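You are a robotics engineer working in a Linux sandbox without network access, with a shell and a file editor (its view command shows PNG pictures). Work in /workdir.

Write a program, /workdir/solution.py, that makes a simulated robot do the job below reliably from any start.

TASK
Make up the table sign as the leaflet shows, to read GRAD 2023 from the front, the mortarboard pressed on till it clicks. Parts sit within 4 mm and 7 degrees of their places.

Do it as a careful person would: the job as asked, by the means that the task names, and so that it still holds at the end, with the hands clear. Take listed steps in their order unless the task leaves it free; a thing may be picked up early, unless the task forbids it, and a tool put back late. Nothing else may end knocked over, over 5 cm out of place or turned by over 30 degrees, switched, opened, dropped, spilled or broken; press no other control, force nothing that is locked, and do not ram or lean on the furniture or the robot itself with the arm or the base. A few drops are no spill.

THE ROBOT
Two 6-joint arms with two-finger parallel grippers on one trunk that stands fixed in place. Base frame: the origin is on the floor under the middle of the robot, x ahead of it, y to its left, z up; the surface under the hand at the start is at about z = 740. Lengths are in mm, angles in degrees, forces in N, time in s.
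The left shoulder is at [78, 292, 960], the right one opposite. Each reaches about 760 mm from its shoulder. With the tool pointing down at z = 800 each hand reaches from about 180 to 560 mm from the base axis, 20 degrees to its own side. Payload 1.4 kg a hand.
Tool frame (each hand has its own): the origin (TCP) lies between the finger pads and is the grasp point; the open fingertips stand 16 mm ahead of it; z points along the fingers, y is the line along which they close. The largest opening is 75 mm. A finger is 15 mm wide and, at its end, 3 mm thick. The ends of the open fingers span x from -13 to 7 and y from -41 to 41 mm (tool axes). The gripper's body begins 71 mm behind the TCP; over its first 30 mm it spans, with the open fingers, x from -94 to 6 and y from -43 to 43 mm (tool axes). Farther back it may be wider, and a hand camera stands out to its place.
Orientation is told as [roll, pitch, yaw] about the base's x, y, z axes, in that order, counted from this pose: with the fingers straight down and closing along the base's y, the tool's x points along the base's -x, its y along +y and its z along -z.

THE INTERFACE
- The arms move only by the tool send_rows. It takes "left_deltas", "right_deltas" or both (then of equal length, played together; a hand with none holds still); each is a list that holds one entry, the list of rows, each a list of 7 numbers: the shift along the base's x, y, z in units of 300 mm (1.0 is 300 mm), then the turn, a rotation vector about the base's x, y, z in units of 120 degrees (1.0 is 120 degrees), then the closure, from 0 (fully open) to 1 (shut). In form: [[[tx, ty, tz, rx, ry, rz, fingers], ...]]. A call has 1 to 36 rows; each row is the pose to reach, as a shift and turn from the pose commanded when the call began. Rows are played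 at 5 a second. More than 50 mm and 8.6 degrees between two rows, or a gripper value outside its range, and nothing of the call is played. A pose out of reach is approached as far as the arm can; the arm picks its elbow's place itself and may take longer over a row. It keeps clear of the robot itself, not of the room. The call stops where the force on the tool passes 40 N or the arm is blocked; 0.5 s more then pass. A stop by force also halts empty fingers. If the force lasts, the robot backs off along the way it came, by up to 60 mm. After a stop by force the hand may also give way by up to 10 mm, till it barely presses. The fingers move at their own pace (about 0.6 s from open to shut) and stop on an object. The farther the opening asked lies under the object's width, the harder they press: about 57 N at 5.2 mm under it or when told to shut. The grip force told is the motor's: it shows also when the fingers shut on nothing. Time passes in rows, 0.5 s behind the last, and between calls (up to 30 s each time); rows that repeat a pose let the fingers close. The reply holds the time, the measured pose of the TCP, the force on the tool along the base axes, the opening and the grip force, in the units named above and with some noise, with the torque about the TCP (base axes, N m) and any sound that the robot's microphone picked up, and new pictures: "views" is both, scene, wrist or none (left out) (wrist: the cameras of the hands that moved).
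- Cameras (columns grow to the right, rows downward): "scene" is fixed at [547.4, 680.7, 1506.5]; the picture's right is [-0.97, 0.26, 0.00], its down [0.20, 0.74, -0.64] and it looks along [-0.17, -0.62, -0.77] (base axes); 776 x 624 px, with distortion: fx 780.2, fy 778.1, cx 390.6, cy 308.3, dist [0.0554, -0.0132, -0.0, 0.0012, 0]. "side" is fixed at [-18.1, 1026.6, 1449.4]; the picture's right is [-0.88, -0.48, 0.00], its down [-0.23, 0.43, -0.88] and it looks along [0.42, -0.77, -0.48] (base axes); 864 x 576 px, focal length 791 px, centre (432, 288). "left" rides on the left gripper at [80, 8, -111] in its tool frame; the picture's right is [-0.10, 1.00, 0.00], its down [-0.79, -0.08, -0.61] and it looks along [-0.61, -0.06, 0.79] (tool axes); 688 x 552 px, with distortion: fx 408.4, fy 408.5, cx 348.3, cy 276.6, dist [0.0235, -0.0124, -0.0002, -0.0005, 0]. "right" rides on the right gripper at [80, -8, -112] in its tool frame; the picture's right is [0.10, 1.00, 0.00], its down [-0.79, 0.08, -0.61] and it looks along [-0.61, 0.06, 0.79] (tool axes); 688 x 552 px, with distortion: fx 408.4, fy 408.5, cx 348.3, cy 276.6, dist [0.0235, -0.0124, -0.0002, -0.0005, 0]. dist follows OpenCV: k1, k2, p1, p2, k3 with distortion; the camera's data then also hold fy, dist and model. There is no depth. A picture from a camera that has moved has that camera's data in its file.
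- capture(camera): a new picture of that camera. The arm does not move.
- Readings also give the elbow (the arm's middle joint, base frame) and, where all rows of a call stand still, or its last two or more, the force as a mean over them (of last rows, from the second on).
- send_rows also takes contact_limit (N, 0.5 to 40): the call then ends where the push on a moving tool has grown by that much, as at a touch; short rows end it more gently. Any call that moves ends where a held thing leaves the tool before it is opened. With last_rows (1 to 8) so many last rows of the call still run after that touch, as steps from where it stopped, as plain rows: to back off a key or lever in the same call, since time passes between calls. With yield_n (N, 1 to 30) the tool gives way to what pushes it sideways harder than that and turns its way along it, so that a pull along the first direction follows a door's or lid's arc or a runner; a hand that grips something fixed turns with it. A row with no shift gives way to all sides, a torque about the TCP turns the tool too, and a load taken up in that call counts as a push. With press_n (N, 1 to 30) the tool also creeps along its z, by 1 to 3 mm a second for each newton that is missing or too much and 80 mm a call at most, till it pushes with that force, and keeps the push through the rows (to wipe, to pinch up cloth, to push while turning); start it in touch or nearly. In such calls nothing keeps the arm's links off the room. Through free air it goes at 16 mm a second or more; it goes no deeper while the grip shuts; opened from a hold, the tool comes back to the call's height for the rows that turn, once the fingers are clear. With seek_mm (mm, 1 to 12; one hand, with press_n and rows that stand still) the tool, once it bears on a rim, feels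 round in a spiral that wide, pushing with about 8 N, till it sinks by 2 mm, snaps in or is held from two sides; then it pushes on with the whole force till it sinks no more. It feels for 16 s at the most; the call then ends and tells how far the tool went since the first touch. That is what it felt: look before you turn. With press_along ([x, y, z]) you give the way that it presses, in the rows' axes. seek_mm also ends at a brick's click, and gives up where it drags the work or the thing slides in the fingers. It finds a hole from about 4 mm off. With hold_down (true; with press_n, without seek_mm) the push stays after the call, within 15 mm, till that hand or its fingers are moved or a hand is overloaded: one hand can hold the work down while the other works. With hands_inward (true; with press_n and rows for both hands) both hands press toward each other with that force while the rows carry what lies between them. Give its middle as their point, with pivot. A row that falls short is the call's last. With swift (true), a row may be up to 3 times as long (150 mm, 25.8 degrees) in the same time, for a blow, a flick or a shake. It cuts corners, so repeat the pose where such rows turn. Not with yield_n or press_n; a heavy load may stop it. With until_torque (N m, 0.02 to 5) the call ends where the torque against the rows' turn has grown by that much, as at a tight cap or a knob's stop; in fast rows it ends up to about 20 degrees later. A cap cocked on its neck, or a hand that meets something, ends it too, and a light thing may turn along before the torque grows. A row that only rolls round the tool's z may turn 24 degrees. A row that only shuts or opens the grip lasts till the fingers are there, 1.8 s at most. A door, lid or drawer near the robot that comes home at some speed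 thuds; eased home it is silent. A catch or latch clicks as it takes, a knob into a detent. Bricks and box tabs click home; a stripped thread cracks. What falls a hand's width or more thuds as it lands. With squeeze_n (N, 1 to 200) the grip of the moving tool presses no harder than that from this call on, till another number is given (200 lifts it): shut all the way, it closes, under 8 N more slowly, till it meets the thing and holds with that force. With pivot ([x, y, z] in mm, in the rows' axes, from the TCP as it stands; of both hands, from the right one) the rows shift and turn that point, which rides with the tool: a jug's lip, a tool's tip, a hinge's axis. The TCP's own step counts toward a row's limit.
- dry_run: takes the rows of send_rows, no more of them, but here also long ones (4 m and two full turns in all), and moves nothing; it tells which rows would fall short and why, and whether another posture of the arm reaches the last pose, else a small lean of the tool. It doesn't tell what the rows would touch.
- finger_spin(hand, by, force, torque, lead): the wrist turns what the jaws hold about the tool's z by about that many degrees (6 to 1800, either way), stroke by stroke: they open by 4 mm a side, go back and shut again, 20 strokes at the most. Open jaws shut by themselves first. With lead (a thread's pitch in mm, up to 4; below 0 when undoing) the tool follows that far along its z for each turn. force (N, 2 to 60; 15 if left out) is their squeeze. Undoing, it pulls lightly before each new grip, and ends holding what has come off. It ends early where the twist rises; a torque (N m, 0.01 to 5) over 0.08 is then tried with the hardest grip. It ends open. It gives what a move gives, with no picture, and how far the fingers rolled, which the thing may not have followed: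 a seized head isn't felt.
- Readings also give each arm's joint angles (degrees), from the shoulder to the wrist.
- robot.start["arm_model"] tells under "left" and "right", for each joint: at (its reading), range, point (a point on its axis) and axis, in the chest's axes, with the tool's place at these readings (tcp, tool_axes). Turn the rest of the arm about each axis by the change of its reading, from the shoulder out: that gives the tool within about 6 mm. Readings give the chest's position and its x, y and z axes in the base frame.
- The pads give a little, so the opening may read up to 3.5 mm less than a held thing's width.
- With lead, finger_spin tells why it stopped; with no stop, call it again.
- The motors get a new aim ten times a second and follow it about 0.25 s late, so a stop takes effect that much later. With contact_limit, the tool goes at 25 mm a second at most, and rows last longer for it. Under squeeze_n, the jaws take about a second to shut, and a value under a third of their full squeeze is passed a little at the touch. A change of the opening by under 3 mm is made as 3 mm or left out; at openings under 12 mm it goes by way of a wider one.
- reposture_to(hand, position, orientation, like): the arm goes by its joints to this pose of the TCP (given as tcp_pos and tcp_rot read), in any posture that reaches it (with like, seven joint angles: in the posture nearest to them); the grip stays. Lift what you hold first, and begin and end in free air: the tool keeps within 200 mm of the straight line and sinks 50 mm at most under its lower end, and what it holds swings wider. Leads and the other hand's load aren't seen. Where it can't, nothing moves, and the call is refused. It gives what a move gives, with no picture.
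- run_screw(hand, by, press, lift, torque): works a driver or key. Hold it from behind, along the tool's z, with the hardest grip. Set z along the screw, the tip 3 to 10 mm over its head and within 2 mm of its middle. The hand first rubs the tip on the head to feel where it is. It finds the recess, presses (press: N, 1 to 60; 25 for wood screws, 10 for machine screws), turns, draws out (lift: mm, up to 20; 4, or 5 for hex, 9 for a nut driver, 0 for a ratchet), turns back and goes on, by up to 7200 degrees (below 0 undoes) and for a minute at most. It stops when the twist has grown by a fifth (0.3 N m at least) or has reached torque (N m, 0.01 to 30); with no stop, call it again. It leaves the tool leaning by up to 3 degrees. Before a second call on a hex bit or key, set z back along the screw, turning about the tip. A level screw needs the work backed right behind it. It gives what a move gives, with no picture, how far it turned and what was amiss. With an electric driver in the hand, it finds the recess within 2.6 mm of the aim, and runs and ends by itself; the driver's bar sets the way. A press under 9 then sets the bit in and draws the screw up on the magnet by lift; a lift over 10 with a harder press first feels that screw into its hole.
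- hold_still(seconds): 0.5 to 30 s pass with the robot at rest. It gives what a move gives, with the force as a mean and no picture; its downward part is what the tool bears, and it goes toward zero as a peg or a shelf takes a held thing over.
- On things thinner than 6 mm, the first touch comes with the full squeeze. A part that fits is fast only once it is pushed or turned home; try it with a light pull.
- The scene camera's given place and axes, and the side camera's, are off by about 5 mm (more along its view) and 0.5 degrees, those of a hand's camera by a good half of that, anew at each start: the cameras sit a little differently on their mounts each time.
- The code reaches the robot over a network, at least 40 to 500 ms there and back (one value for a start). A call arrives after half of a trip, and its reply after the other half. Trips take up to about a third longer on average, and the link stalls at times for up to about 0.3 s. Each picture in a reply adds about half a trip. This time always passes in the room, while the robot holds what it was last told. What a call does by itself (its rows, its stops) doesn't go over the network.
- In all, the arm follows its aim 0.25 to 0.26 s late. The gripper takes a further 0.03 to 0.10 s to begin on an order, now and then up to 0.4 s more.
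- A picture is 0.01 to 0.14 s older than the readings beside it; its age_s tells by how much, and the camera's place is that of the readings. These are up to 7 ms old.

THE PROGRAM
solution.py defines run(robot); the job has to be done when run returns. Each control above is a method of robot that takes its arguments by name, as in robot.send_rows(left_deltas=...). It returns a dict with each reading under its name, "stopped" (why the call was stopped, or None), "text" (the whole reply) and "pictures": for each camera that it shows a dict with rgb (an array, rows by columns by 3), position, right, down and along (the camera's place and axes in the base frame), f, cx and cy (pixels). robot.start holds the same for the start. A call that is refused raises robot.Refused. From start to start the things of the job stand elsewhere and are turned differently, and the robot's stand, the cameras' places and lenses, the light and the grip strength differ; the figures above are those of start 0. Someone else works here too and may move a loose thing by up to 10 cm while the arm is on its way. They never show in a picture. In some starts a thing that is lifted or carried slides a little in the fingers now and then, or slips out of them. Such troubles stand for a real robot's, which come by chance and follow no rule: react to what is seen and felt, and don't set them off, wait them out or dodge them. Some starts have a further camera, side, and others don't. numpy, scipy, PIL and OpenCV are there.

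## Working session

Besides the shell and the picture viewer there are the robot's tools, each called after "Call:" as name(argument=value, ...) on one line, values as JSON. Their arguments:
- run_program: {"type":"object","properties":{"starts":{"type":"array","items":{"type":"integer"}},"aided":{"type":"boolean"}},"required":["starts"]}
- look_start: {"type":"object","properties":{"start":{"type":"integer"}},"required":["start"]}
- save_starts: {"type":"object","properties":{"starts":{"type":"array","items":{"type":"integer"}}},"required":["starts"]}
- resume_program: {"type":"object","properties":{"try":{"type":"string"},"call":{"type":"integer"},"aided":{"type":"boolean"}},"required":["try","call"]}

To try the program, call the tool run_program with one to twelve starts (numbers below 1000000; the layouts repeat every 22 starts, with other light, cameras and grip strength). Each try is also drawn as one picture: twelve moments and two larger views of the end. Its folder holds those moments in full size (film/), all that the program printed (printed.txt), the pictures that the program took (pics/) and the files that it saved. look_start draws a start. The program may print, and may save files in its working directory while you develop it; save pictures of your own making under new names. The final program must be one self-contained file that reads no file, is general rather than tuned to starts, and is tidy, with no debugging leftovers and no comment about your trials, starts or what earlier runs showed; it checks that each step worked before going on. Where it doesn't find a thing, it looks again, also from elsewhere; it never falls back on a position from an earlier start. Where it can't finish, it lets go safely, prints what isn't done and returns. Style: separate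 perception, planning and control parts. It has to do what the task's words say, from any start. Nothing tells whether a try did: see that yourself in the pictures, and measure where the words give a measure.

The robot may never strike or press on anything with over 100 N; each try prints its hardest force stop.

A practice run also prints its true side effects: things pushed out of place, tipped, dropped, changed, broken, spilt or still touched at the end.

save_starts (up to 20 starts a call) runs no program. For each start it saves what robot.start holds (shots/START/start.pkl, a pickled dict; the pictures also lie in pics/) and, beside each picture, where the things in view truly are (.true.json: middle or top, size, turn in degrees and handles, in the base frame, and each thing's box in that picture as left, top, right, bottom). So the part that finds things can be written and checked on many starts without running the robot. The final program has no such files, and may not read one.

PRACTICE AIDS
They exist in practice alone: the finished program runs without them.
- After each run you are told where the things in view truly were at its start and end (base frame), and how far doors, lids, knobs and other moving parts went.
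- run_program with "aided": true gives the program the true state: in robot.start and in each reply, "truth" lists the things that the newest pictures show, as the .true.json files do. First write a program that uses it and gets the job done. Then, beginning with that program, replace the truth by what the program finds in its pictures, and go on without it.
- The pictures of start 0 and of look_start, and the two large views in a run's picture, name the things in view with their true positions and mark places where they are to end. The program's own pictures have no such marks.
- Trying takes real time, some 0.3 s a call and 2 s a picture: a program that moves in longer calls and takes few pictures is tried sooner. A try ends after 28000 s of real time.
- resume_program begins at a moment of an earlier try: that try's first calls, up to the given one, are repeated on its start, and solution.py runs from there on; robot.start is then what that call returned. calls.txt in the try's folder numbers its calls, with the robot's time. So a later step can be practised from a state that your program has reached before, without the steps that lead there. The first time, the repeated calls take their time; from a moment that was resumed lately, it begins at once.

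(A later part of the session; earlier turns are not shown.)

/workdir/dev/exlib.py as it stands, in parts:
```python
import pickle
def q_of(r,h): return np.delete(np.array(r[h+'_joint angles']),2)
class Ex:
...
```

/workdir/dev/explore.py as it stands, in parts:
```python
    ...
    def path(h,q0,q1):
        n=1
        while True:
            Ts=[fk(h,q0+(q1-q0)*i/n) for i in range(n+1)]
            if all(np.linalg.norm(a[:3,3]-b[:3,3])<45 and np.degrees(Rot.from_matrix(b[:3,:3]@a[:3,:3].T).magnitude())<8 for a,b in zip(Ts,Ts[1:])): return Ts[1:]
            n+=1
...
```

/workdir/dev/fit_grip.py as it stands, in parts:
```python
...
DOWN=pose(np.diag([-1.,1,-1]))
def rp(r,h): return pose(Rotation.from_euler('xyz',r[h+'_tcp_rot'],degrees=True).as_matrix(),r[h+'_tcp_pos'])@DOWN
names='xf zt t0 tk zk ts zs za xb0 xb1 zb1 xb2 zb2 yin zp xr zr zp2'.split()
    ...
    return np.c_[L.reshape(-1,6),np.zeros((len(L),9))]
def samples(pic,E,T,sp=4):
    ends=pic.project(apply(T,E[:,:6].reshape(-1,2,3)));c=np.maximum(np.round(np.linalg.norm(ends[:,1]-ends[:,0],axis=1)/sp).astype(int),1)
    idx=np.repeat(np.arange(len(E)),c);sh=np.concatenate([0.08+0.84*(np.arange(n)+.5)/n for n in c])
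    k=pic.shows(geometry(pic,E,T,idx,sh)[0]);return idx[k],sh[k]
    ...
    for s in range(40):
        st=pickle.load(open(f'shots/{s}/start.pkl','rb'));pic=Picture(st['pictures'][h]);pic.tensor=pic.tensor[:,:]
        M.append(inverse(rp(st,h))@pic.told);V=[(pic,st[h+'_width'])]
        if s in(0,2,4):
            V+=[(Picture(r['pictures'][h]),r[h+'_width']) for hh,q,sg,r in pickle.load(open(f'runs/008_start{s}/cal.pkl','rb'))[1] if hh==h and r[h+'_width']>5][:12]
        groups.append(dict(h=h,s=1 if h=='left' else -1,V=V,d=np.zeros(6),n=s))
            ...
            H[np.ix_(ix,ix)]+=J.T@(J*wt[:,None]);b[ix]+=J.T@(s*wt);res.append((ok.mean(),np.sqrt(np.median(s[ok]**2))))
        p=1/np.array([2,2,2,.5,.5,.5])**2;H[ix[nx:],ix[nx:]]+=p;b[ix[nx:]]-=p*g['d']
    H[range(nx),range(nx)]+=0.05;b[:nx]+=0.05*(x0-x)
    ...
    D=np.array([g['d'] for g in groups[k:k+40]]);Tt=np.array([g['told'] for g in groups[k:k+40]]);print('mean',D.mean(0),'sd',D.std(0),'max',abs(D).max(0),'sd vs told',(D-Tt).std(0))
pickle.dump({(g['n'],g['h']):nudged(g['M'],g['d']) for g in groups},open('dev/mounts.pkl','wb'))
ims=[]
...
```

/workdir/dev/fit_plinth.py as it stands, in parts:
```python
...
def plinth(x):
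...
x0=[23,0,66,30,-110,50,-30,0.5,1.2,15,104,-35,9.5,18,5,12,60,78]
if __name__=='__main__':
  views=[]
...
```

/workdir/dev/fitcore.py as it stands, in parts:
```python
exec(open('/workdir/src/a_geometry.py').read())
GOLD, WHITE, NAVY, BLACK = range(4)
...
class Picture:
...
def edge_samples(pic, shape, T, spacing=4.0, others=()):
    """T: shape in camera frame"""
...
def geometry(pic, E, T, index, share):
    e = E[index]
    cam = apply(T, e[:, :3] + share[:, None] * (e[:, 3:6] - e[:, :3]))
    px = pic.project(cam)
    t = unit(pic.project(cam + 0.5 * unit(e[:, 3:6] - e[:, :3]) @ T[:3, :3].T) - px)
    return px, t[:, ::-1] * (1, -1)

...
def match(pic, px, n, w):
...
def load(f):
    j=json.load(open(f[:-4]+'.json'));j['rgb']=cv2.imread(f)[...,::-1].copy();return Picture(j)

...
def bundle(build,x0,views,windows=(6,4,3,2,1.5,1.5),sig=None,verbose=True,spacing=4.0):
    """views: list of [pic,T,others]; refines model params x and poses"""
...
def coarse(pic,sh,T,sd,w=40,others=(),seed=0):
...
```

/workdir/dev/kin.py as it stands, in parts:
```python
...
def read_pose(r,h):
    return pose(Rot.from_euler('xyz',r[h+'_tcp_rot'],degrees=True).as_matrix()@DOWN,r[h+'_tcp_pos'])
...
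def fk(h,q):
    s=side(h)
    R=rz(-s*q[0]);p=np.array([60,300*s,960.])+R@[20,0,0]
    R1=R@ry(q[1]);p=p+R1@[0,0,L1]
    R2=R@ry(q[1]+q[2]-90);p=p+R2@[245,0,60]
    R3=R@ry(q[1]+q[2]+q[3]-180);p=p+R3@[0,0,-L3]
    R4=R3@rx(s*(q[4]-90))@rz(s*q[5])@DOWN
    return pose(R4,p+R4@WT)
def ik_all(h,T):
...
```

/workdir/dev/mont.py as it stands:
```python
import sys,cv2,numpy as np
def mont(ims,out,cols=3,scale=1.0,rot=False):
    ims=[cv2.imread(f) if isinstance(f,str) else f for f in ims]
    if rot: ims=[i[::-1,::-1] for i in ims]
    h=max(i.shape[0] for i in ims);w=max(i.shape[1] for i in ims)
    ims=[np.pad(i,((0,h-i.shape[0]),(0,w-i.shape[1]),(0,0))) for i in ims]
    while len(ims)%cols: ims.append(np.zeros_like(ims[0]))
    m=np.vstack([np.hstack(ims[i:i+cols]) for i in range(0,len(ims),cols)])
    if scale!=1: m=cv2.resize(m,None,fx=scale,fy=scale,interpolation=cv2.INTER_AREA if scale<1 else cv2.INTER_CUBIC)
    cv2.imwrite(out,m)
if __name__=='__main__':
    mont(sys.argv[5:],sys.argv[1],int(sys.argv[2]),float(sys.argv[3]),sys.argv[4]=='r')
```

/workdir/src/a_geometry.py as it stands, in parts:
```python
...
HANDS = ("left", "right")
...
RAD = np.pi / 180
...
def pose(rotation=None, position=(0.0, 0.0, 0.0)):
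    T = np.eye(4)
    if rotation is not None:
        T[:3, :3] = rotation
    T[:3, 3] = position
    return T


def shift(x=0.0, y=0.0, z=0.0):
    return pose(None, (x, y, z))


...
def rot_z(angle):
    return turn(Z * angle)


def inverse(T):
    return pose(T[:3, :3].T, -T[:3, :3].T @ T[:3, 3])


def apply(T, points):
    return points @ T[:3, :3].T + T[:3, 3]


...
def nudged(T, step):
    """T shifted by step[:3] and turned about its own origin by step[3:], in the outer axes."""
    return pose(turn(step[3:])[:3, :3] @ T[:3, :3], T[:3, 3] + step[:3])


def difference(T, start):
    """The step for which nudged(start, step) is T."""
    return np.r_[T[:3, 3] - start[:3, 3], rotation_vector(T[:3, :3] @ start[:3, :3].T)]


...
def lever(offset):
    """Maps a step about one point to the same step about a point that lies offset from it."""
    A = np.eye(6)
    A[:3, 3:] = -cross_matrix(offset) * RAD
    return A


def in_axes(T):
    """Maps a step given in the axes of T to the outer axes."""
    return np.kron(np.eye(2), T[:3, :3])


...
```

View /workdir/dev/m.png

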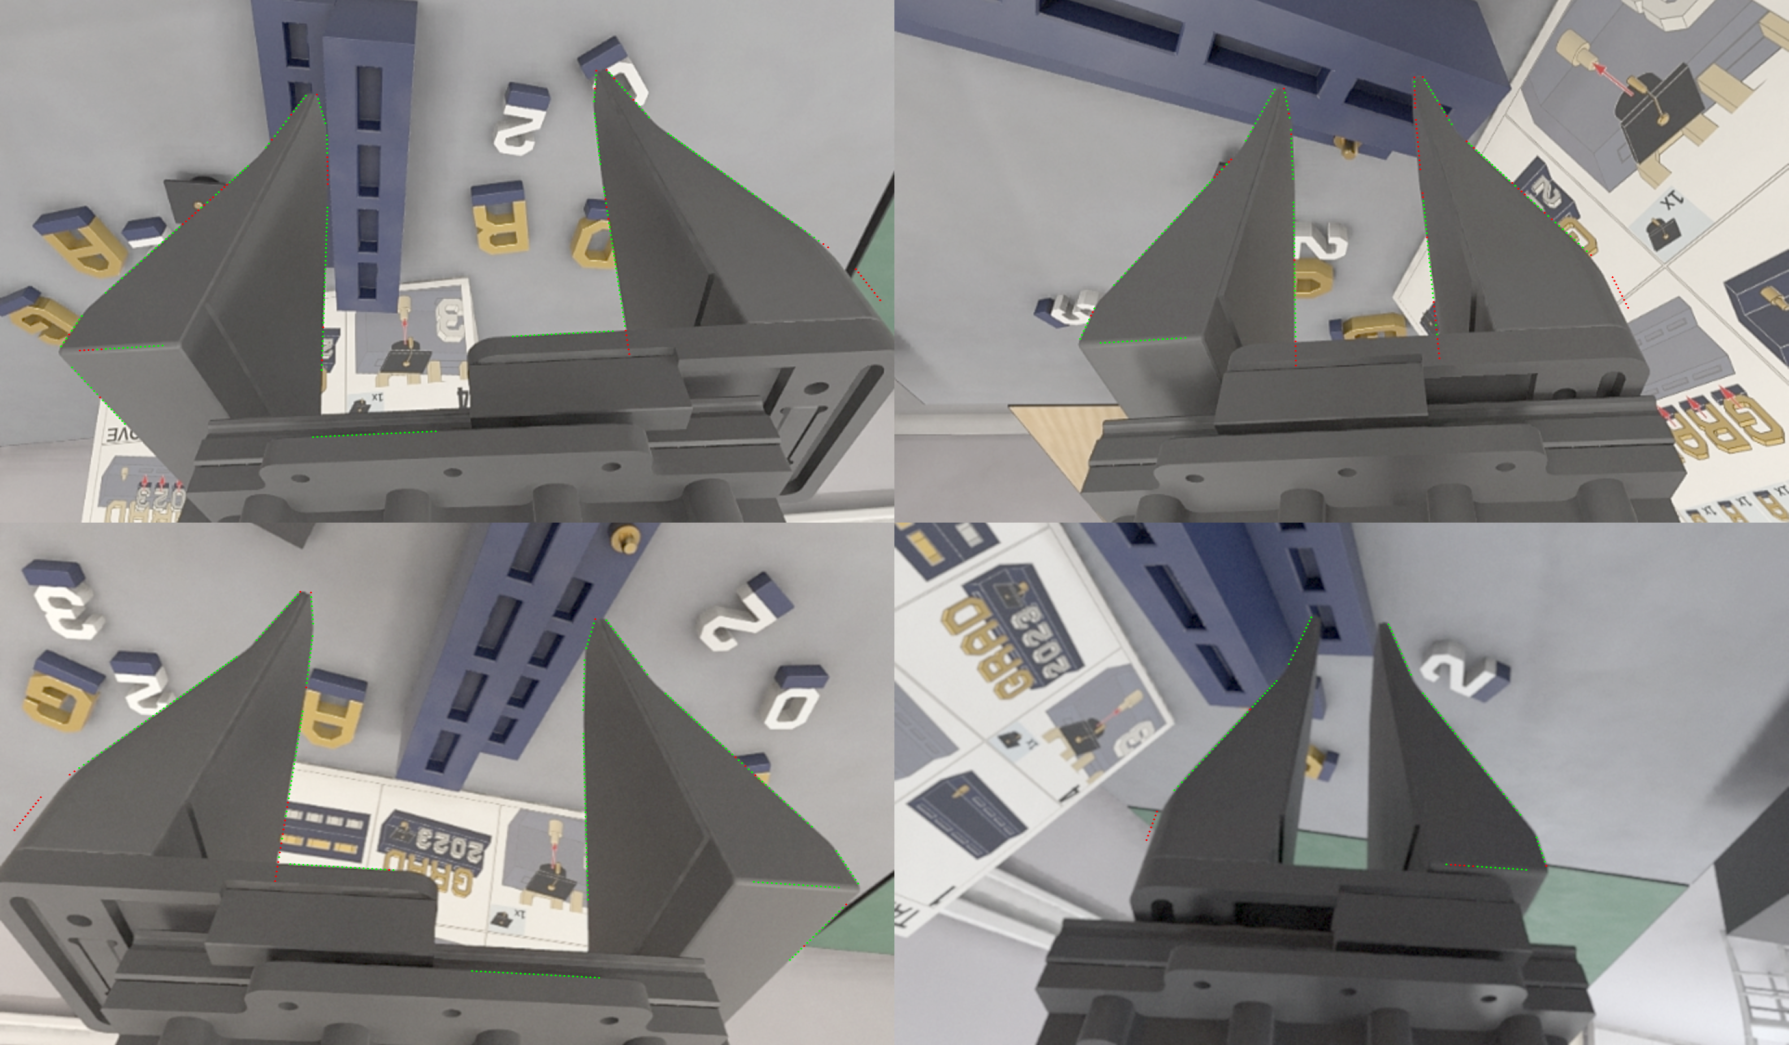

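```bash
cd /workdir; python3 - <<'E'
s=open('dev/fit_grip.py').read()
a=s.index("names=");b=s.index("def samples")
s=s[:a]+'''names='xf zt t0 tk zk ts zs za xb0 xb1 zb1 xb2 zb2 yin zp tb zt2'.split()
x0=np.array([7,16,2.7,7.5,-12,24.5,-53,-61,-5,-18,4,-40,-28,0.5,-63,21.5,16.])
def lines(x,w,s):
    xf,zt,t0,tk,zk,ts,zs,za,xb0,xb1,zb1,xb2,zb2,yin,zp,tb,zt2=x
    L=[];h=w/2
    for f in (-1,1):
        P=[(xf,f*(h+t0),16),(xf,f*(h+tk),zk)]+([(xf,f*(h+ts),zs),(xf,f*(h+ts),za)] if f<0 else [(xf,h+tb,-46)])
        L+=list(zip(P,P[1:]))
        L.append(((xf,f*(h+1),zt),(xf,f*(h+2.2),zt)))
        if w>25:
            P=[(xb0,f*(h+yin),zt2),(xb1,f*(h+yin),zb1),(xb2,f*(h+yin),-28)]
            L+=list(zip(P,P[1:]))
    if w>60:
        L.append(((xf-2,-h-ts,za),(xf-25,-h-ts,za)))
        L.append(((xf,h-30,zp),(xf,h-12,zp)))
    L=np.array(L,float)*(1,s,1)
    return np.c_[L.reshape(-1,6),np.zeros((len(L),9))]
'''+s[b:]
s=s.replace("[2,2,2,.5,.5,.5]","[2.7,2,2.7,.2,.2,.2]")
open('dev/fit_grip.py','w').write(s)
E
time python3 dev/fit_grip.py
cat > dev/fit_arm.py <<'E'
exec(open('/workdir/dev/fit_plinth.py').read().split("if __name__")[0])
DOWN=pose(np.diag([-1.,1,-1]))
def rp(r,h): return pose(Rotation.from_euler('xyz',r[h+'_tcp_rot'],degrees=True).as_matrix(),r[h+'_tcp_pos'])@DOWN
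mounts=pickle.load(open('dev/mounts.pkl','rb'))
sh=plinth([24,0,66,30,-109,50,-30,0.3,1.0,15,104,-36,9,16,5,12,60,78])
out=[];ims=[]
for s in (0,2,4):
    st,log=pickle.load(open(f'runs/008_start{s}/cal.pkl','rb'))
    t=[t for t in st['truth'] if 'plinth' in t['name']][0];P=pose(rot_z(t['yaw'])[:3,:3],t['centre'][:2]+[740])
    for h,q,sg,r in log:
        pic=Picture(r['pictures'][h]);M=mounts[s,h];C=rp(r,h)@M;T0=inverse(C)@P
        A=lever(T0[:3,3]-[0,0,-60]);Cv=A@np.diag(np.array([7,7,7,2.5,2.5,2.5])**2)@A.T
        best=[]
        for seed in range(3):
            T=coarse(pic,sh,T0,Cv,w=56,seed=seed);V=[[pic,T,()]];bundle(lambda x:sh,[0.],V,(4,3,2,1.5,1.2),verbose=False);T=V[0][1]
            px,n=geometry(pic,sh.edges,T,*edge_samples(pic,sh,T));ok=match(pic,px,n,1)[0];best.append((ok[px[:,1]<230].mean(),T,px,ok))
        sc,T,px,ok=max(best,key=lambda b:b[0])
        true=P@inverse(T)@inverse(M)
        print(s,h[0],round(sc,2),difference(true,rp(r,h)).round(1),sg)
        out.append(dict(s=s,h=h,q=np.delete(r[h+'_joint angles'],2),qc=q,sg=sg,true=true,read=rp(r,h),sc=sc,F=r[h+'_force'],P=P))
pickle.dump(out,open('dev/arm.pkl','wb'))
E
time python3 dev/fit_arm.py | awk 'NR%3==0'
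```

```text
left [0.42 0.52 0.15 0.05 0.05 0.06] [[-0.0975, -0.7869, -0.6093, 80.0639], [0.9952, -0.077, -0.0597, 7.676], [0.0001, -0.6122, 0.7907, -112.1886]]
right [0.87 0.8  0.2  0.04 0.05 0.06] [[0.0974, -0.7867, -0.6095, 79.9624], [0.9952, 0.0772, 0.0594, -8.0604], [0.0003, -0.6124, 0.7905, -110.5189]]
8 [0.96 0.53] [0.9  0.26]
6 [0.96 0.16] [0.9  0.08]
4 [0.95 0.15] [0.89 0.08]
3 [0.95 0.15] [0.89 0.08]
2 [0.95 0.15] [0.88 0.07]
2 [0.95 0.14] [0.87 0.08]
1.5 [0.94 0.14] [0.86 0.08]
1.5 [0.94 0.14] [0.86 0.07]
{'xf': 6.59, 'zt': 15.29, 't0': 2.49, 'tk': 7.4, 'zk': -11.69, 'ts': 25.14, 'zs': -53.42, 'za': -61.52, 'xb0': -6.53, 'xb1': -18.96, 'zb1': 3.49, 'xb2': -38.55, 'zb2': -28.0, 'yin': 0.68, 'zp': -63.41, 'tb': 21.56, 'zt2': 17.33}
mean [-0.4   0.46  0.95 -0.11 -0.03  0.02] sd [2.72 1.8  2.56 0.16 0.14 0.08] max [6.16 5.01 6.72 0.47 0.47 0.28] sd vs told [2.69 1.94 2.55 0.17 0.14 0.11]
mean [ 0.42  0.67 -0.93  0.07  0.05 -0.09] sd [2.69 1.75 2.74 0.15 0.13 0.09] max [5.6  4.49 5.71 0.57 0.32 0.27] sd vs told [2.98 2.02 2.76 0.16 0.14 0.11]
0 l 0.89 [ 3.   1.4  1.8  1.9  0.5 -1.8] [ 1  1  1 -1  1  1]
0 l 0.78 [ 0.1  0.1 -0.9  1.4 -0.3 -1.5] [-1 -1  1 -1  1 -1]
0 l 0.86 [ 0.7  0.5  0.8  2.2 -0.4 -1.7] [-1 -1 -1 -1  1 -1]
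0 l 0.89 [-1.1 -0.3 -0.4  2.2 -0.1 -1.8] [-1 -1 -1 -1 -1 -1]
0 l 0.88 [-0.8  1.8 -2.1  2.5 -0.4 -0.7] [ 1  1  1 -1  1 -1]
0 l 0.84 [ 0.4  3.3  1.5  2.2 -0.1 -0.6] [ 1  1 -1  1 -1 -1]
0 l 0.87 [-0.   1.4 -2.4  2.3 -0.4 -1.2] [ 1 -1  1  1 -1 -1]
0 l 0.78 [ 0.8  3.7  1.5  1.9 -0.2 -1.5] [ 1  1 -1  1  1 -1]
0 r 0.89 [-0.3 -2.2 -3.8  0.4  1.9  1.5] [-1 -1  1  1  1  1]
0 r 0.84 [ 2.1 -8.1 -5.   0.   2.8  1. ] [ 1  1  1  1 -1  1]
0 r 0.87 [ 3.  -9.1 -8.7 -1.6  3.2  0.6] [-1 -1 -1 -1  1  1]
0 r 0.84 [ 2.3 -9.2 -8.8 -1.   2.9  0.8] [ 1 -1 -1  1 -1 -1]
0 r 0.79 [ 1.4 -7.  -6.9 -0.5  2.9  1.2] [ 1 -1 -1  1  1 -1]
0 r 0.85 [  1.8  -9.1 -10.   -1.4   2.3   1.5] [ 1 -1 -1 -1  1 -1]
0 r 0.88 [-0.3 -1.7 -2.   1.   1.9  1.6] [-1  1 -1 -1  1  1]
0 r 0.82 [-0.4 -4.3 -0.5  1.1  2.1  0.6] [-1 -1  1  1  1 -1]
0 r 0.82 [ 0.1 -5.6 -7.1 -0.3  2.1  1.6] [-1 -1  1 -1  1  1]
2 l 0.87 [-1.9  0.1  6.  -1.1 -2.2 -1.2] [-1 -1  1  1  1 -1]
2 l 0.87 [-7.  -5.4  0.9 -1.4  0.5 -1. ] [-1 -1  1 -1  1  1]
2 l 0.92 [-1.8  1.5  3.2 -1.6 -2.9 -0.7] [-1 -1 -1  1 -1 -1]
2 l 0.91 [-2.8 -1.6  0.9 -1.4 -0.1 -1.3] [ 1 -1 -1  1  1 -1]
2 l 0.78 [-1.7  0.   4.4 -1.2 -1.6 -1.1] [ 1 -1  1  1 -1  1]
2 l 0.83 [-5.5 -3.6 -3.4 -1.4  1.2 -0. ] [ 1 -1 -1  1  1  1]
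2 l 0.87 [-1.   2.9  2.1 -1.8 -2.  -0.9] [ 1 -1  1  1 -1 -1]
2 l 0.86 [-4.2  1.1  7.5 -0.3 -2.2 -1.4] [ 1  1 -1  1  1  1]
2 l 0.84 [-5.  -1.6  5.8 -0.8 -1.1 -2.3] [-1 -1 -1  1 -1  1]
2 r 0.9 [  4.9 -10.1   0.1  -2.4   3.2   1.1] [ 1 -1 -1 -1  1  1]
2 r 0.77 [  5.7 -12.5  -7.1  -3.1   2.    1.1] [ 1  1 -1 -1 -1 -1]
2 r 0.84 [  7.9 -11.6  -6.5  -4.    1.6   0.9] [ 1 -1  1 -1  1  1]
2 r 0.78 [  3.6 -11.1  -6.8  -3.2   2.1   1.3] [-1 -1  1 -1 -1 -1]
2 r 0.78 [ 2.6 -4.7 -4.2 -0.8  2.1  0.5] [ 1  1  1  1  1 -1]
2 r 0.83 [  7.9 -11.   -3.3  -4.1   1.7   1. ] [-1  1  1 -1  1  1]
2 r 0.79 [  6.6 -10.6  -1.4  -4.1   1.9   1. ] [-1  1 -1  1 -1  1]
2 r 0.88 [ 4.  -4.5 -1.5 -1.1  2.1  0.9] [-1  1 -1 -1 -1  1]
4 l 0.87 [ 4.7  2.5 -1.5  2.9 -1.9 -2.1] [ 1 -1 -1 -1  1 -1]
4 l 0.86 [ 4.4 -0.   2.7  3.  -1.6 -1.9] [ 1 -1  1 -1  1 -1]
4 l 0.85 [ 4.5  1.  -3.3  2.4 -0.9 -2.2] [ 1 -1  1 -1  1 -1]
4 l 0.86 [ 2.8  3.2 -2.4  3.2 -2.3 -0.8] [-1 -1  1 -1 -1 -1]
4 l 0.86 [ 3.   2.9 -2.4  3.2 -1.3 -0.7] [ 1  1 -1 -1  1  1]
4 l 0.91 [ 5.2  1.8 -2.2  3.  -1.  -0.6] [ 1  1  1 -1 -1  1]
4 l 0.87 [ 3.3 -2.6 -3.7  2.  -1.2 -3. ] [-1 -1 -1 -1  1  1]
4 l 0.82 [ 3.5  0.6 -1.1  2.8 -0.8 -1.9] [ 1  1  1  1 -1  1]
4 l 0.87 [ 3.8 -1.1  0.9  2.5 -1.7 -2.7] [-1 -1  1  1  1 -1]
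4 r 0.83 [ 3.8 -9.2 -9.1 -3.4  1.7 -1.3] [ 1 -1 -1 -1  1 -1]
4 r 0.89 [-0.7 -1.5 -5.2 -0.8  4.1 -0.2] [ 1  1  1  1  1 -1]
4 r 0.83 [ 2.  -8.7 -1.4 -3.2  1.5 -0.6] [-1  1 -1  1  1  1]
4 r 0.8 [ 3.1 -8.1 -4.1 -3.4  2.2 -0.9] [ 1  1 -1  1  1 -1]
4 r 0.81 [  3.7 -10.6  -1.8  -3.5   1.   -0.5] [-1 -1  1  1  1 -1]
4 r 0.81 [  5.2 -12.6  -3.6  -3.5   0.6  -1.1] [ 1  1 -1  1 -1 -1]
4 r 0.86 [  1.6  -2.3 -10.1  -1.    4.   -0.9] [ 1  1 -1  1 -1  1]
4 r 0.86 [ 1.8 -5.7 -3.3 -2.7  3.7 -0.4] [ 1  1 -1 -1  1  1]
4 r 0.82 [ 3.7 -9.2 -7.2 -3.4  1.5 -1.3] [ 1  1  1  1  1 -1]
real	0m16.172s
user	0m16.320s
sys	0m1.052s

real	2m14.609s
user	3m59.099s
sys	0m0.546s
```

```bash
cd /workdir; cat > dev/reg_arm.py <<'E'
exec(open('/workdir/src/a_geometry.py').read())
import pickle,sys;sys.path.insert(0,'dev')
import kin
np.set_printoptions(precision=2,suppress=True,linewidth=220)
D=pickle.load(open('dev/arm.pkl','rb'))
def jac(h,q): T=kin.fk(h,q);return np.stack([difference(kin.fk(h,q+np.eye(6)[k]*.01),T)/.01 for k in range(6)],1)
def grav(h,q):
    # levers: dz/dq of tool mass, wrist, elbow
    def zs(q):
        T=kin.fk(h,q);return np.array([apply(T,np.array([-40,0,-110.]))[2],apply(T,-kin.WT)[2],264*np.cos(q[1]*RAD)])
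    return np.stack([(zs(q+np.eye(6)[k]*.01)-zs(q))/.01/RAD for k in range(6)],0)
for d in D:
    d['e']=difference(d['true'],d['read']);d['J']=jac(d['h'],d['q']);d['g']=grav(d['h'],d['q']);d['dq']=np.linalg.solve(d['J'],d['e'])
W=np.array([1,1,1,5,5,5.])
for s in (0,2,4):
  for h in HANDS:
    S=[d for d in D if d['s']==s and d['h']==h and d['sc']>0.7]
    dq=np.array([d['dq'] for d in S]);print(s,h,len(S),'mean dq',dq.mean(0),'sd',dq.std(0))
    for name,f in (('off',lambda d:d['J']),('off+base+tool',lambda d:np.c_[d['J'],lever(d['read'][:3,3]-d['P'][:3,3])[:,[0,1,5]],in_axes(d['read'])]),
       ('off+flex',lambda d:np.c_[d['J'],(d['J']*d['g'][:,0]/200)[:,1:5],lever(d['read'][:3,3]-d['P'][:3,3])[:,[0,1,5]]]),
       ('off+flex+dir',lambda d:np.c_[d['J'],(d['J']*d['g'][:,0]/200)[:,1:5],d['J']*d['sg'],lever(d['read'][:3,3]-d['P'][:3,3])[:,[0,1,5]]]),
       ('off+flex+sgn+dir',lambda d:np.c_[d['J'],(d['J']*d['g'][:,0]/200)[:,1:5],(d['J']*np.tanh(d['g'][:,0]/15))[:,3:6],d['J']*d['sg'],lever(d['read'][:3,3]-d['P'][:3,3])[:,[0,1,5]]])):
        A=np.vstack([f(d)*W[:,None] for d in S]);b=np.concatenate([d['e']*W for d in S]);x=np.linalg.solve(A.T@A+0.05*np.eye(A.shape[1]),A.T@b)
        print('  ',name,((A@x-b).reshape(-1,6)/W).std(0),x if 'sgn' in name else '')
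import matplotlib;matplotlib.use('Agg');import matplotlib.pyplot as plt
fig,ax=plt.subplots(4,6,figsize=(20,11))
for r,(s,h) in enumerate(((0,'right'),(2,'left'))):
    S=[d for d in D if d['s']==s and d['h']==h and d['sc']>0.7]
    for j in range(6):
        ax[2*r,j].scatter([d['q'][j] for d in S],[d['dq'][j] for d in S],c=['r' if d['sg'][j]>0 else 'b' for d in S])
        ax[2*r+1,j].scatter([d['g'][j,0] for d in S],[d['dq'][j] for d in S],c=['r' if d['sg'][j]>0 else 'b' for d in S])
plt.tight_layout();plt.savefig('dev/m.png',dpi=80)
E
python3 dev/reg_arm.py
```

```text
0 left 26 mean dq [ 0.49  0.62 -1.12  1.23  1.59 -1.38] sd [0.27 0.83 1.63 1.05 0.33 0.34]
   off [1.29 1.23 1.27 0.2  0.23 0.19] 
   off+base+tool [0.78 1.1  1.38 0.19 0.15 0.17] 
   off+flex [0.98 1.25 1.24 0.21 0.23 0.2 ] 
   off+flex+dir [0.77 1.   1.16 0.2  0.23 0.18] 
   off+flex+sgn+dir [0.75 0.99 1.15 0.21 0.23 0.18] [ 0.48 -0.13 -0.7   0.85  1.55 -1.45 -0.17 -0.22 -0.83  0.48  0.11 -0.09 -0.07 -0.12 -0.05 -0.01  0.   -0.07 -0.02  1.25 -0.64  0.06]
0 right 26 mean dq [-1.59  1.63 -1.91  2.77 -2.56 -1.65] sd [0.24 0.88 1.9  1.36 0.36 0.26]
   off [1.13 1.73 1.31 0.26 0.25 0.23] 
   off+base+tool [0.99 0.97 1.27 0.14 0.1  0.18] 
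   off+flex [0.87 0.96 1.16 0.15 0.19 0.2 ] 
   off+flex+dir [0.59 0.53 1.04 0.15 0.2  0.15] 
   off+flex+sgn+dir [0.56 0.52 1.04 0.15 0.19 0.15] [-1.43 -0.16 -1.03  2.67 -2.22 -0.91 -0.26 -0.68 -0.43 -1.08  0.8   0.02  0.26 -0.13 -0.06  0.01 -0.02 -0.03  0.02  3.16  2.43  0.63]
2 left 26 mean dq [-0.28 -2.13  2.21 -1.48 -1.6  -1.1 ] sd [1.28 1.24 1.48 1.37 1.37 0.9 ]
   off [1.33 4.48 3.08 0.22 0.24 0.42] 
   off+base+tool [1.08 3.71 1.07 0.23 0.23 0.4 ] 
   off+flex [0.98 3.93 0.58 0.25 0.22 0.4 ] 
   off+flex+dir [0.73 3.63 0.64 0.25 0.21 0.39] 
   off+flex+sgn+dir [0.73 3.64 0.66 0.26 0.22 0.38] [-0.2  -1.03  0.14 -1.59 -1.59 -1.25 -0.4   0.15 -1.26 -0.    0.01 -0.19  0.34 -0.18 -0.04  0.01  0.   -0.   -0.03 -6.83  3.63  0.13]
2 right 26 mean dq [-1.27  2.09 -3.16  3.91 -0.66 -2.57] sd [0.55 1.08 1.92 1.5  0.61 0.79]
   off [2.07 3.13 1.41 0.34 0.28 0.34] 
   off+base+tool [1.31 1.3  0.98 0.21 0.2  0.3 ] 
   off+flex [1.33 1.25 0.88 0.13 0.21 0.24] 
   off+flex+dir [0.99 0.86 0.71 0.13 0.21 0.22] 
   off+flex+sgn+dir [1.06 0.85 0.7  0.13 0.2  0.19] [-0.92 -0.8   0.85  2.68 -0.2  -1.46 -0.33  0.4  -1.25 -0.01 -0.19 -0.28  0.49 -0.15 -0.06 -0.01 -0.02  0.01 -0.03  8.34  6.05  0.67]
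4 left 26 mean dq [ 0.84  1.15 -1.64  1.2   2.59 -2.15] sd [0.28 0.29 0.76 0.64 0.2  0.32]
   off [1.32 1.63 1.64 0.11 0.21 0.19] 
   off+base+tool [1.11 1.03 1.46 0.1  0.14 0.19] 
   off+flex [0.92 0.97 1.23 0.1  0.2  0.18] 
   off+flex+dir [0.49 0.53 0.95 0.1  0.17 0.15] 
   off+flex+sgn+dir [0.48 0.54 0.95 0.1  0.17 0.15] [ 0.72 -0.57 -1.13  0.73  2.67 -1.91 -0.37 -0.68 -0.53  1.26 -0.07 -0.11 -0.15 -0.16 -0.11  0.    0.   -0.09  0.    3.02 -3.16 -0.32]
4 right 24 mean dq [-0.38  2.55 -2.92  3.77  1.91 -0.13] sd [0.55 0.7  1.56 1.56 0.38 0.6 ]
   off [1.81 2.44 3.57 0.33 0.28 0.3 ] 
   off+base+tool [1.13 0.98 1.33 0.24 0.24 0.26] 
   off+flex [1.01 0.96 1.23 0.24 0.2  0.27] 
   off+flex+dir [0.86 0.73 1.14 0.24 0.18 0.21] 
   off+flex+sgn+dir [0.88 0.77 1.14 0.23 0.16 0.21] [-0.6  -0.28 -0.29  2.83  2.12  0.85 -0.15 -0.4  -0.32  1.1  -0.15 -0.26 -0.17 -0.13 -0.07 -0.03 -0.02 -0.05 -0.07  6.85  5.76  1.19]Traceback (most recent call last):
  File "/workdir/dev/reg_arm.py", line 25, in <module>
    import matplotlib;matplotlib.use('Agg');import matplotlib.pyplot as plt
    ^^^^^^^^^^^^^^^^^
ModuleNotFoundError: No module named 'matplotlib'
```

```bash
cd /workdir; cat > dev/reg_arm.py <<'E'
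exec(open('/workdir/src/a_geometry.py').read())
import pickle,sys;sys.path.insert(0,'dev')
import kin
np.set_printoptions(precision=2,suppress=True,linewidth=220)
D=pickle.load(open('dev/arm.pkl','rb'))
def jac(h,q): T=kin.fk(h,q);return np.stack([difference(kin.fk(h,q+np.eye(6)[k]*.01),T)/.01 for k in range(6)],1)
def grav(h,q):
    def zs(q):
        T=kin.fk(h,q);return np.array([apply(T,np.array([-40,0,-110.]))[2],apply(T,-kin.WT)[2],264*np.cos(q[1]*RAD)])
    return np.stack([(zs(q+np.eye(6)[k]*.01)-zs(q))/.01/RAD for k in range(6)],0)
from scipy.optimize import least_squares
for d in D: d['g']=grav(d['h'],d['q']);d['J']=jac(d['h'],d['q'])
W=np.array([1,1,1,5,5,5.])
def model(d,x,terms):
    q=d['q']+x[:6];i=6;B=np.zeros(6);Tl=np.zeros(6)
    for t in terms:
        v=x[i:i+6];i+=6
        if t=='flex': q=q+v*d['g'][:,0]/200
        if t=='dir': q=q+v*d['sg']
        if t=='sgn': q=q+v*np.tanh(d['g'][:,0]/10)
        if t=='scale': q=q+v*(d['q']-[30,20,90,30,90,0])/57
        if t=='base': B=v*[3,3,3,.5,.5,.5]
        if t=='tool': Tl=v*[1,1,1,.3,.3,.3]
        if t[:3] in('sin','cos'): q=q+v*getattr(np,t[:3])(int(t[3:])*d['q']*RAD)
    c=shift(*d['P'][:3,3])
    return c@nudged(np.eye(4),B)@inverse(c)@kin.fk(d['h'],q)@nudged(np.eye(4),Tl)
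for s in (0,2,4):
  for h in HANDS:
    S=[d for d in D if d['s']==s and d['h']==h and d['sc']>0.74]
    print(s,h,len(S))
    for terms in ((),('dir','base'),('dir','base','tool'),('dir','base','flex'),('dir','base','scale'),('dir','base','flex','tool'),('dir','base','flex','tool','sin1','cos1'),('dir','base','flex','tool','sin2','cos2')):
        f=lambda x:np.r_[np.concatenate([difference(d['true'],model(d,x,terms))*W for d in S]),0.3*x]
        r=least_squares(f,np.zeros(6+6*len(terms)),loss='soft_l1',max_nfev=8)
        print('  ',terms,np.median(abs(r.fun[:6*len(S)].reshape(-1,6)/W),0)*1.48,r.x.reshape(-1,6).tolist() and (r.x if terms==('dir','base','flex','tool') else ''))
E
time python3 dev/reg_arm.py
```

```text
0 left 26
   () [1.21 1.08 0.99 0.22 0.24 0.19] 
   ('dir', 'base') [0.89 0.71 0.39 0.21 0.2  0.14] 
   ('dir', 'base', 'tool') [0.7  0.89 0.58 0.19 0.14 0.06] 
   ('dir', 'base', 'flex') [0.5  0.69 0.52 0.22 0.24 0.14] 
   ('dir', 'base', 'scale') [0.55 0.79 0.56 0.2  0.23 0.13] 
   ('dir', 'base', 'flex', 'tool') [0.61 0.79 0.59 0.15 0.11 0.05] [ 0.18  0.53 -0.45  0.13  1.19 -1.2  -0.12 -0.04 -0.01 -0.01 -0.02  0.01  1.05 -0.42  1.87  0.67 -1.   -0.31  0.   -0.06 -0.52 -0.26 -1.28 -0.28  0.29  0.1  -0.72  0.95 -0.47  0.33]
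   ('dir', 'base', 'flex', 'tool', 'sin1', 'cos1') [0.46 0.53 0.68 0.14 0.08 0.05] 
   ('dir', 'base', 'flex', 'tool', 'sin2', 'cos2') [0.49 0.63 0.73 0.15 0.11 0.05] 
0 right 26
   () [1.61 1.61 1.81 0.21 0.29 0.25] 
   ('dir', 'base') [0.59 0.82 0.71 0.13 0.17 0.19] 
   ('dir', 'base', 'tool') [0.58 0.74 0.59 0.08 0.06 0.12] 
   ('dir', 'base', 'flex') [0.57 0.58 0.53 0.1  0.17 0.14] 
   ('dir', 'base', 'scale') [0.51 0.59 0.47 0.13 0.15 0.13] 
   ('dir', 'base', 'flex', 'tool') [0.57 0.59 0.43 0.11 0.05 0.08] [-1.34 -0.23  0.06  2.22 -2.44 -0.64 -0.13 -0.06 -0.   -0.03 -0.01 -0.03  2.29  0.32  0.12 -0.56 -1.13  1.12  0.   -0.35  0.14 -0.81 -1.42  0.45 -0.03  0.05 -0.21 -0.86 -0.5  -0.2 ]
   ('dir', 'base', 'flex', 'tool', 'sin1', 'cos1') [0.54 0.69 0.59 0.1  0.05 0.07] 
   ('dir', 'base', 'flex', 'tool', 'sin2', 'cos2') [0.62 0.7  0.91 0.13 0.05 0.13] 
2 left 25
   () [2.09 3.5  3.92 0.13 0.21 0.26] 
   ('dir', 'base') [0.64 0.51 0.61 0.12 0.16 0.1 ] 
   ('dir', 'base', 'tool') [0.52 0.59 0.57 0.11 0.12 0.11] 
   ('dir', 'base', 'flex') [0.5  0.6  1.41 0.11 0.2  0.1 ] 
   ('dir', 'base', 'scale') [0.64 0.53 0.33 0.1  0.13 0.09] 
   ('dir', 'base', 'flex', 'tool') [0.65 0.67 1.5  0.11 0.23 0.1 ] [-0.36 -0.64 -0.2  -1.22 -1.74 -1.24 -0.15 -0.07 -0.01 -0.04 -0.05  0.02 -1.92  0.8   0.36  0.08 -0.62  0.53 -0.   -0.45  0.06 -0.33 -0.61 -0.02  0.28 -0.2  -0.85  0.26  0.11  0.42]
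   ('dir', 'base', 'flex', 'tool', 'sin1', 'cos1') [0.99 0.56 1.24 0.17 0.21 0.19] 
   ('dir', 'base', 'flex', 'tool', 'sin2', 'cos2') [0.93 0.65 0.35 0.12 0.24 0.22] 
2 right 25
   () [3.61 3.82 1.71 0.49 0.47 0.5 ] 
   ('dir', 'base') [0.88 0.76 0.89 0.09 0.2  0.17] 
   ('dir', 'base', 'tool') [0.59 0.75 0.8  0.09 0.15 0.12] 
   ('dir', 'base', 'flex') [0.72 0.67 0.99 0.09 0.22 0.18] 
   ('dir', 'base', 'scale') [0.59 0.71 1.   0.05 0.18 0.1 ] 
   ('dir', 'base', 'flex', 'tool') [0.68 0.7  1.01 0.07 0.15 0.11] [-0.7   0.57  0.17  1.89 -0.08 -1.39 -0.14 -0.04 -0.04 -0.02 -0.02 -0.02  1.85  0.51  0.33 -0.7   1.14  0.86 -0.    0.15 -0.26 -0.41  0.08  0.03 -0.16  0.05  0.35 -0.32 -0.45 -0.43]
   ('dir', 'base', 'flex', 'tool', 'sin1', 'cos1') [0.75 0.68 0.82 0.07 0.12 0.09] 
   ('dir', 'base', 'flex', 'tool', 'sin2', 'cos2') [0.74 0.78 0.83 0.07 0.16 0.08] 
4 left 26
   () [1.25 1.79 1.84 0.08 0.19 0.26] 
   ('dir', 'base') [0.69 0.3  0.6  0.11 0.17 0.09] 
   ('dir', 'base', 'tool') [0.41 0.48 0.55 0.14 0.1  0.1 ] 
   ('dir', 'base', 'flex') [0.5  0.33 0.45 0.08 0.15 0.09] 
   ('dir', 'base', 'scale') [0.41 0.24 0.4  0.1  0.18 0.09] 
   ('dir', 'base', 'flex', 'tool') [0.39 0.42 0.49 0.11 0.11 0.09] [ 0.55  0.13 -0.33  0.58  2.29 -1.63 -0.18 -0.05 -0.   -0.01 -0.07 -0.01  1.28 -0.69  0.17  0.81 -0.84 -0.85 -0.   -0.07 -0.16 -0.67  0.47 -0.01 -0.13  0.24 -0.11  0.75 -0.28  0.43]
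   ('dir', 'base', 'flex', 'tool', 'sin1', 'cos1') [0.27 0.3  0.25 0.11 0.1  0.1 ] 
   ('dir', 'base', 'flex', 'tool', 'sin2', 'cos2') [0.33 0.28 0.25 0.11 0.1  0.09] 
4 right 24
   () [2.05 2.83 3.78 0.27 0.34 0.34] 
   ('dir', 'base') [0.91 0.73 0.79 0.15 0.15 0.08] 
   ('dir', 'base', 'tool') [0.59 0.78 0.94 0.21 0.13 0.09] 
   ('dir', 'base', 'flex') [0.52 0.61 0.66 0.1  0.2  0.09] 
   ('dir', 'base', 'scale') [0.39 0.66 0.79 0.11 0.17 0.08] 
   ('dir', 'base', 'flex', 'tool') [0.4  0.51 0.42 0.11 0.2  0.08] [-0.2   0.25  0.42  2.58  1.71  0.91 -0.17 -0.04 -0.02 -0.   -0.04 -0.05  3.95  0.89  0.24 -0.67 -0.97  1.4   0.    0.05 -0.15 -0.78 -1.02 -0.65  0.15 -0.18 -1.12 -0.69 -0.04  0.31]
   ('dir', 'base', 'flex', 'tool', 'sin1', 'cos1') [0.5  0.61 0.62 0.15 0.1  0.09] 
   ('dir', 'base', 'flex', 'tool', 'sin2', 'cos2') [0.47 0.62 0.55 0.16 0.13 0.09] 
real	0m34.530s
user	0m42.170s
sys	0m0.054s
```

```bash
cd /workdir; cat > dev/reg_fr.py <<'E'
exec(open('/workdir/dev/reg_arm.py').read().split("W=np.array")[0])
for s in (0,2,4):
  for h in HANDS:
    S=[d for d in D if d['s']==s and d['h']==h]
    print(s,h)
    for j in range(6):
        e=np.array([d['q'][j]-d['qc'][j] for d in S]);sg=np.array([d['sg'][j] for d in S]);g=np.array([d['g'][j,0]/200 for d in S])
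        A=np.c_[np.ones(len(S)),sg,g,sg*abs(g)];x=np.linalg.solve(A.T@A+0.01*np.diag([.01,.01,1,1]),A.T@e);print('  j',j+1,x,'res',(A@x-e).std().round(2),' up',e[sg>0].mean().round(2),e[sg>0].std().round(2),' down',e[sg<0].mean().round(2),e[sg<0].std().round(2),'g',g.mean().round(2))
F=pickle.load(open('runs/007_start1/fric.pkl','rb'))
for qc,r in F[:33]: print(qc.round(1),(np.delete(r['right_joint angles'],2)-qc).round(1),np.round(kin.ik_all('right',kin.read_pose(r,'right'))-qc,2))
E
python3 dev/reg_fr.py
```

```text
0 left
  j 1 [ 0.02 -0.16 -0.    0.  ] res 0.08  up -0.15 0.08  down 0.18 0.09 g -0.0
  j 2 [-0.08  0.33 -0.07 -0.55] res 0.15  up -0.55 0.22  down 0.69 0.26 g -1.71
  j 3 [ 0.83  1.21  0.53 -1.02] res 0.28  up -0.16 0.34  down 0.3 0.29 g -1.4
  j 4 [-0.09 -0.41 -0.43  0.17] res 0.25  up -0.35 0.18  down 0.36 0.28 g -0.19
  j 5 [ 0.02 -0.27 -0.29 -0.8 ] res 0.13  up -0.33 0.16  down 0.34 0.13 g -0.01
  j 6 [ 0.01 -0.28  0.28  0.09] res 0.15  up -0.28 0.16  down 0.29 0.14 g 0.0
0 right
  j 1 [ 0.   -0.14  0.    0.  ] res 0.1  up -0.13 0.09  down 0.14 0.1 g 0.0
  j 2 [-0.53 -0.34 -0.3  -0.17] res 0.32  up -0.6 0.48  down 0.7 0.21 g -2.02
  j 3 [-0.96 -2.07 -0.76  1.16] res 0.33  up -0.24 0.4  down 0.51 0.26 g -1.48
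  j 4 [ 0.09 -0.1   0.23 -1.08] res 0.29  up -0.38 0.24  down 0.43 0.36 g -0.29
  j 5 [ 0.02 -0.35  0.23 -0.55] res 0.15  up -0.38 0.17  down 0.41 0.14 g -0.04
  j 6 [-0.   -0.29 -0.25  0.23] res 0.15  up -0.29 0.15  down 0.29 0.14 g 0.0
2 left
  j 1 [ 0.03 -0.23 -0.    0.  ] res 0.16  up -0.2 0.18  down 0.26 0.14 g 0.0
  j 2 [-0.41  0.44 -0.35 -0.54] res 0.19  up -0.28 0.14  down 0.83 0.4 g -1.83
  j 3 [-0.2  -0.05 -0.12 -0.23] res 0.42  up -0.4 0.29  down 0.36 0.54 g -1.45
  j 4 [ 0.07 -0.47  0.3   0.46] res 0.24  up -0.36 0.24  down 0.34 0.27 g -0.28
  j 5 [ 0.03 -0.18  0.02 -1.99] res 0.14  up -0.31 0.12  down 0.39 0.23 g -0.02
  j 6 [ 0.02 -0.25  0.59 -0.19] res 0.18  up -0.23 0.16  down 0.27 0.21 g 0.0
2 right
  j 1 [-0.02 -0.12 -0.    0.  ] res 0.1  up -0.14 0.1  down 0.09 0.09 g -0.0
  j 2 [-0.15  0.32 -0.13 -0.58] res 0.23  up -0.75 0.25  down 1.04 0.29 g -2.09
  j 3 [-2.15 -1.19 -1.54  0.5 ] res 0.51  up -0.4 0.52  down 0.56 0.55 g -1.45
  j 4 [ 0.24 -0.1   1.08 -1.15] res 0.35  up -0.37 0.49  down 0.36 0.24 g -0.24
  j 5 [-0.09 -0.39 -0.48 -0.54] res 0.13  up -0.57 0.16  down 0.36 0.14 g 0.02
  j 6 [ 0.   -0.26  0.05 -0.65] res 0.12  up -0.27 0.14  down 0.27 0.1 g -0.0
4 left
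  j 1 [-0.02 -0.19 -0.   -0.  ] res 0.1  up -0.21 0.11  down 0.17 0.08 g 0.0
  j 2 [ 0.27  0.1   0.1  -0.44] res 0.16  up -0.56 0.25  down 0.82 0.18 g -1.82
  j 3 [ 0.51 -0.1   0.32 -0.17] res 0.27  up -0.25 0.3  down 0.39 0.21 g -1.36
  j 4 [-0.1  -0.17 -0.47 -0.88] res 0.25  up -0.32 0.25  down 0.3 0.32 g -0.15
  j 5 [-0.06 -0.36 -0.54 -1.15] res 0.15  up -0.52 0.19  down 0.44 0.14 g -0.05
  j 6 [-0.   -0.28  0.87  0.37] res 0.19  up -0.27 0.21  down 0.27 0.17 g 0.0
4 right
  j 1 [-0.05 -0.17  0.   -0.  ] res 0.09  up -0.21 0.1  down 0.12 0.07 g 0.0
  j 2 [-0.03  0.31 -0.11 -0.51] res 0.16  up -0.4 0.24  down 0.65 0.22 g -1.67
  j 3 [-0.48  0.18 -0.32 -0.35] res 0.19  up -0.33 0.15  down 0.29 0.23 g -1.35
  j 4 [ 0.09 -0.33 -0.37  0.23] res 0.2  up -0.14 0.21  down 0.44 0.21 g -0.14
  j 5 [ 0.02 -0.34  0.01 -0.75] res 0.1  up -0.39 0.11  down 0.46 0.11 g -0.08
  j 6 [-0.08 -0.27 -0.34  0.19] res 0.19  up -0.36 0.18  down 0.19 0.21 g 0.0
[ 19.2  11.7 110.   38.4  88.7  -3.5] [-0.1 -0.5  0.   0.   0.1  0. ] [-0.15 -0.48  0.05 -0.09  0.19  0.06]
[ 18.7  11.7 110.   38.4  88.7  -3.5] [ 0.1 -0.4 -0.1  0.   0.1 -0.1] [ 0.05 -0.43 -0.08  0.1   0.06 -0.04]
[ 18.2  11.7 110.   38.4  88.7  -3.5] [ 0.3 -0.4  0.   0.   0.1  0. ] [ 0.26 -0.46 -0.01  0.07  0.06 -0.03]
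[ 17.7  11.7 110.   38.4  88.7  -3.5] [ 0.3 -0.4 -0.1  0.   0.1  0. ] [ 0.3  -0.4  -0.04  0.03  0.08  0.01]
[ 17.2  11.7 110.   38.4  88.7  -3.5] [ 0.2 -0.3 -0.1  0.   0.1 -0.1] [ 0.2  -0.29 -0.04  0.03  0.08  0.01]
[ 16.2  11.7 110.   38.4  88.7  -3.5] [ 0.2 -0.3 -0.1  0.   0.1 -0.1] [ 0.19 -0.31 -0.07  0.07  0.08 -0.01]
[ 15.2  11.7 110.   38.4  88.7  -3.5] [ 0.3 -0.3 -0.1  0.   0.1 -0.1] [ 0.28 -0.26 -0.06  0.01  0.18 -0.01]
[ 13.2  11.7 110.   38.4  88.7  -3.5] [ 0.4 -0.2 -0.1  0.   0.2  0. ] [ 0.35 -0.27 -0.05  0.    0.2   0.06]
[ 14.2  11.7 110.   38.4  88.7  -3.5] [-0.2 -0.2 -0.1  0.   0.2  0.1] [-0.23 -0.2  -0.05  0.05  0.11  0.07]
[ 15.2  11.7 110.   38.4  88.7  -3.5] [-0.  -0.2 -0.1 -0.1  0.2  0.1] [-0.04 -0.18 -0.05  0.03  0.14  0.15]
[ 16.2  11.7 110.   38.4  88.7  -3.5] [-0.1 -0.2 -0.1  0.1  0.1  0.1] [-0.1  -0.27  0.06  0.1   0.13  0.1 ]
[ 16.2  14.7 110.   38.4  88.7  -3.5] [-0.  -0.4 -0.1  0.  -0.   0. ] [-0.06 -0.46  0.03  0.04 -0.02 -0.01]
[ 16.2  14.2 110.   38.4  88.7  -3.5] [-0.   0.1 -0.1  0.  -0.   0. ] [-0.07  0.02  0.01  0.08  0.    0.07]
[ 16.2  13.7 110.   38.4  88.7  -3.5] [-0.   0.5 -0.1  0.1  0.1  0. ] [-0.02  0.52 -0.04  0.21  0.12  0.11]
[ 16.2  13.2 110.   38.4  88.7  -3.5] [-0.1  0.8 -0.1  0.1 -0.   0. ] [-0.08  0.68 -0.02  0.14 -0.02  0.07]
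[ 16.2  12.7 110.   38.4  88.7  -3.5] [-0.1  1.  -0.1  0.1 -0.   0. ] [-0.14  0.99 -0.11  0.23 -0.05  0.01]
[ 16.2  11.7 110.   38.4  88.7  -3.5] [-0.   0.6 -0.1  0.   0.1  0. ] [-0.05  0.51 -0.04  0.03  0.05  0.04]
[ 16.2  10.7 110.   38.4  88.7  -3.5] [-0.1  1.  -0.1  0.2 -0.   0. ] [-0.1   1.   -0.16  0.35  0.05  0.09]
[ 16.2   8.7 110.   38.4  88.7  -3.5] [-0.   0.6 -0.1  0.1  0.1  0. ] [-0.02  0.56 -0.07  0.21  0.09  0.12]
[ 16.2   9.7 110.   38.4  88.7  -3.5] [-0.  -0.3 -0.1  0.   0.1  0. ] [-0.   -0.37 -0.07  0.12  0.1   0.15]
[ 16.2  10.7 110.   38.4  88.7  -3.5] [-0.  -0.4 -0.1 -0.1  0.1  0. ] [-0.01 -0.49 -0.02 -0.    0.14  0.12]
[ 16.2  11.7 110.   38.4  88.7  -3.5] [-0.  -0.4 -0.1  0.1  0.1  0. ] [-0.02 -0.37 -0.07  0.13  0.11  0.08]
[ 16.2  11.7 113.   38.4  88.7  -3.5] [-0.1 -0.2 -0.2 -0.1  0.1  0. ] [-0.11 -0.23 -0.23 -0.04  0.08  0.03]
[ 16.2  11.7 112.5  38.4  88.7  -3.5] [-0.  -0.2  0.2 -0.1  0.2  0. ] [ 0.02 -0.21  0.23 -0.02  0.19  0.06]
[ 16.2  11.7 112.   38.4  88.7  -3.5] [-0.  -0.1  0.4 -0.2  0.1  0. ] [-0.05 -0.2   0.49 -0.2   0.08  0.09]
[ 16.2  11.7 111.5  38.4  88.7  -3.5] [ 0.1 -0.1  0.1 -0.1  0.2  0. ] [ 0.03 -0.15  0.17 -0.03  0.13  0.09]
[ 16.2  11.7 111.   38.4  88.7  -3.5] [-0.  -0.1  0.5 -0.1  0.1  0. ] [-0.06 -0.16  0.52 -0.06 -0.01  0.01]
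[ 16.2  11.7 110.   38.4  88.7  -3.5] [-0.  -0.1  0.1  0.   0.1  0. ] [-0.02 -0.11  0.02  0.19  0.03  0.07]
[ 16.2  11.7 109.   38.4  88.7  -3.5] [-0.  -0.   0.5 -0.1  0.1  0. ] [-0.01 -0.06  0.56 -0.11  0.1   0.1 ]
[ 16.2  11.7 107.   38.4  88.7  -3.5] [-0.  -0.   0.4  0.  -0.   0. ] [-0.02 -0.06  0.51  0.04  0.08  0.13]
[ 16.2  11.7 108.   38.4  88.7  -3.5] [-0.  -0.  -0.3 -0.1 -0.   0. ] [-0.07 -0.07 -0.21 -0.13  0.06  0.09]
[ 16.2  11.7 109.   38.4  88.7  -3.5] [-0.  -0.  -0.1 -0.1  0.2  0. ] [-0.01 -0.03 -0.12 -0.06  0.16  0.12]
[ 16.2  11.7 110.   38.4  88.7  -3.5] [-0.1 -0.  -0.1 -0.2  0.1  0. ] [-0.09 -0.03 -0.1  -0.18  0.12  0.11]
```

```bash
cd /workdir; python3 dev/mont.py dev/m.png 6 0.4 n $(for s in 1 3 5 7 9 11 13 15 16 17 19 21 23 25 27 29 31 33 35 37 38 39 20 22; do echo shots/$s/pics/000_scene.png; done); python3 - <<'E'
import json,glob
for s in range(22):
  for f in glob.glob(f'/workdir/shots/{s}/pics/*.true.json'):
    t=[t for t in json.load(open(f))['things'] if 'shaped' not in t['name'] and t['name'] not in('sign plinth','mortarboard')]
    if t: print(s,t);break
E
```

```text
(no output)
```

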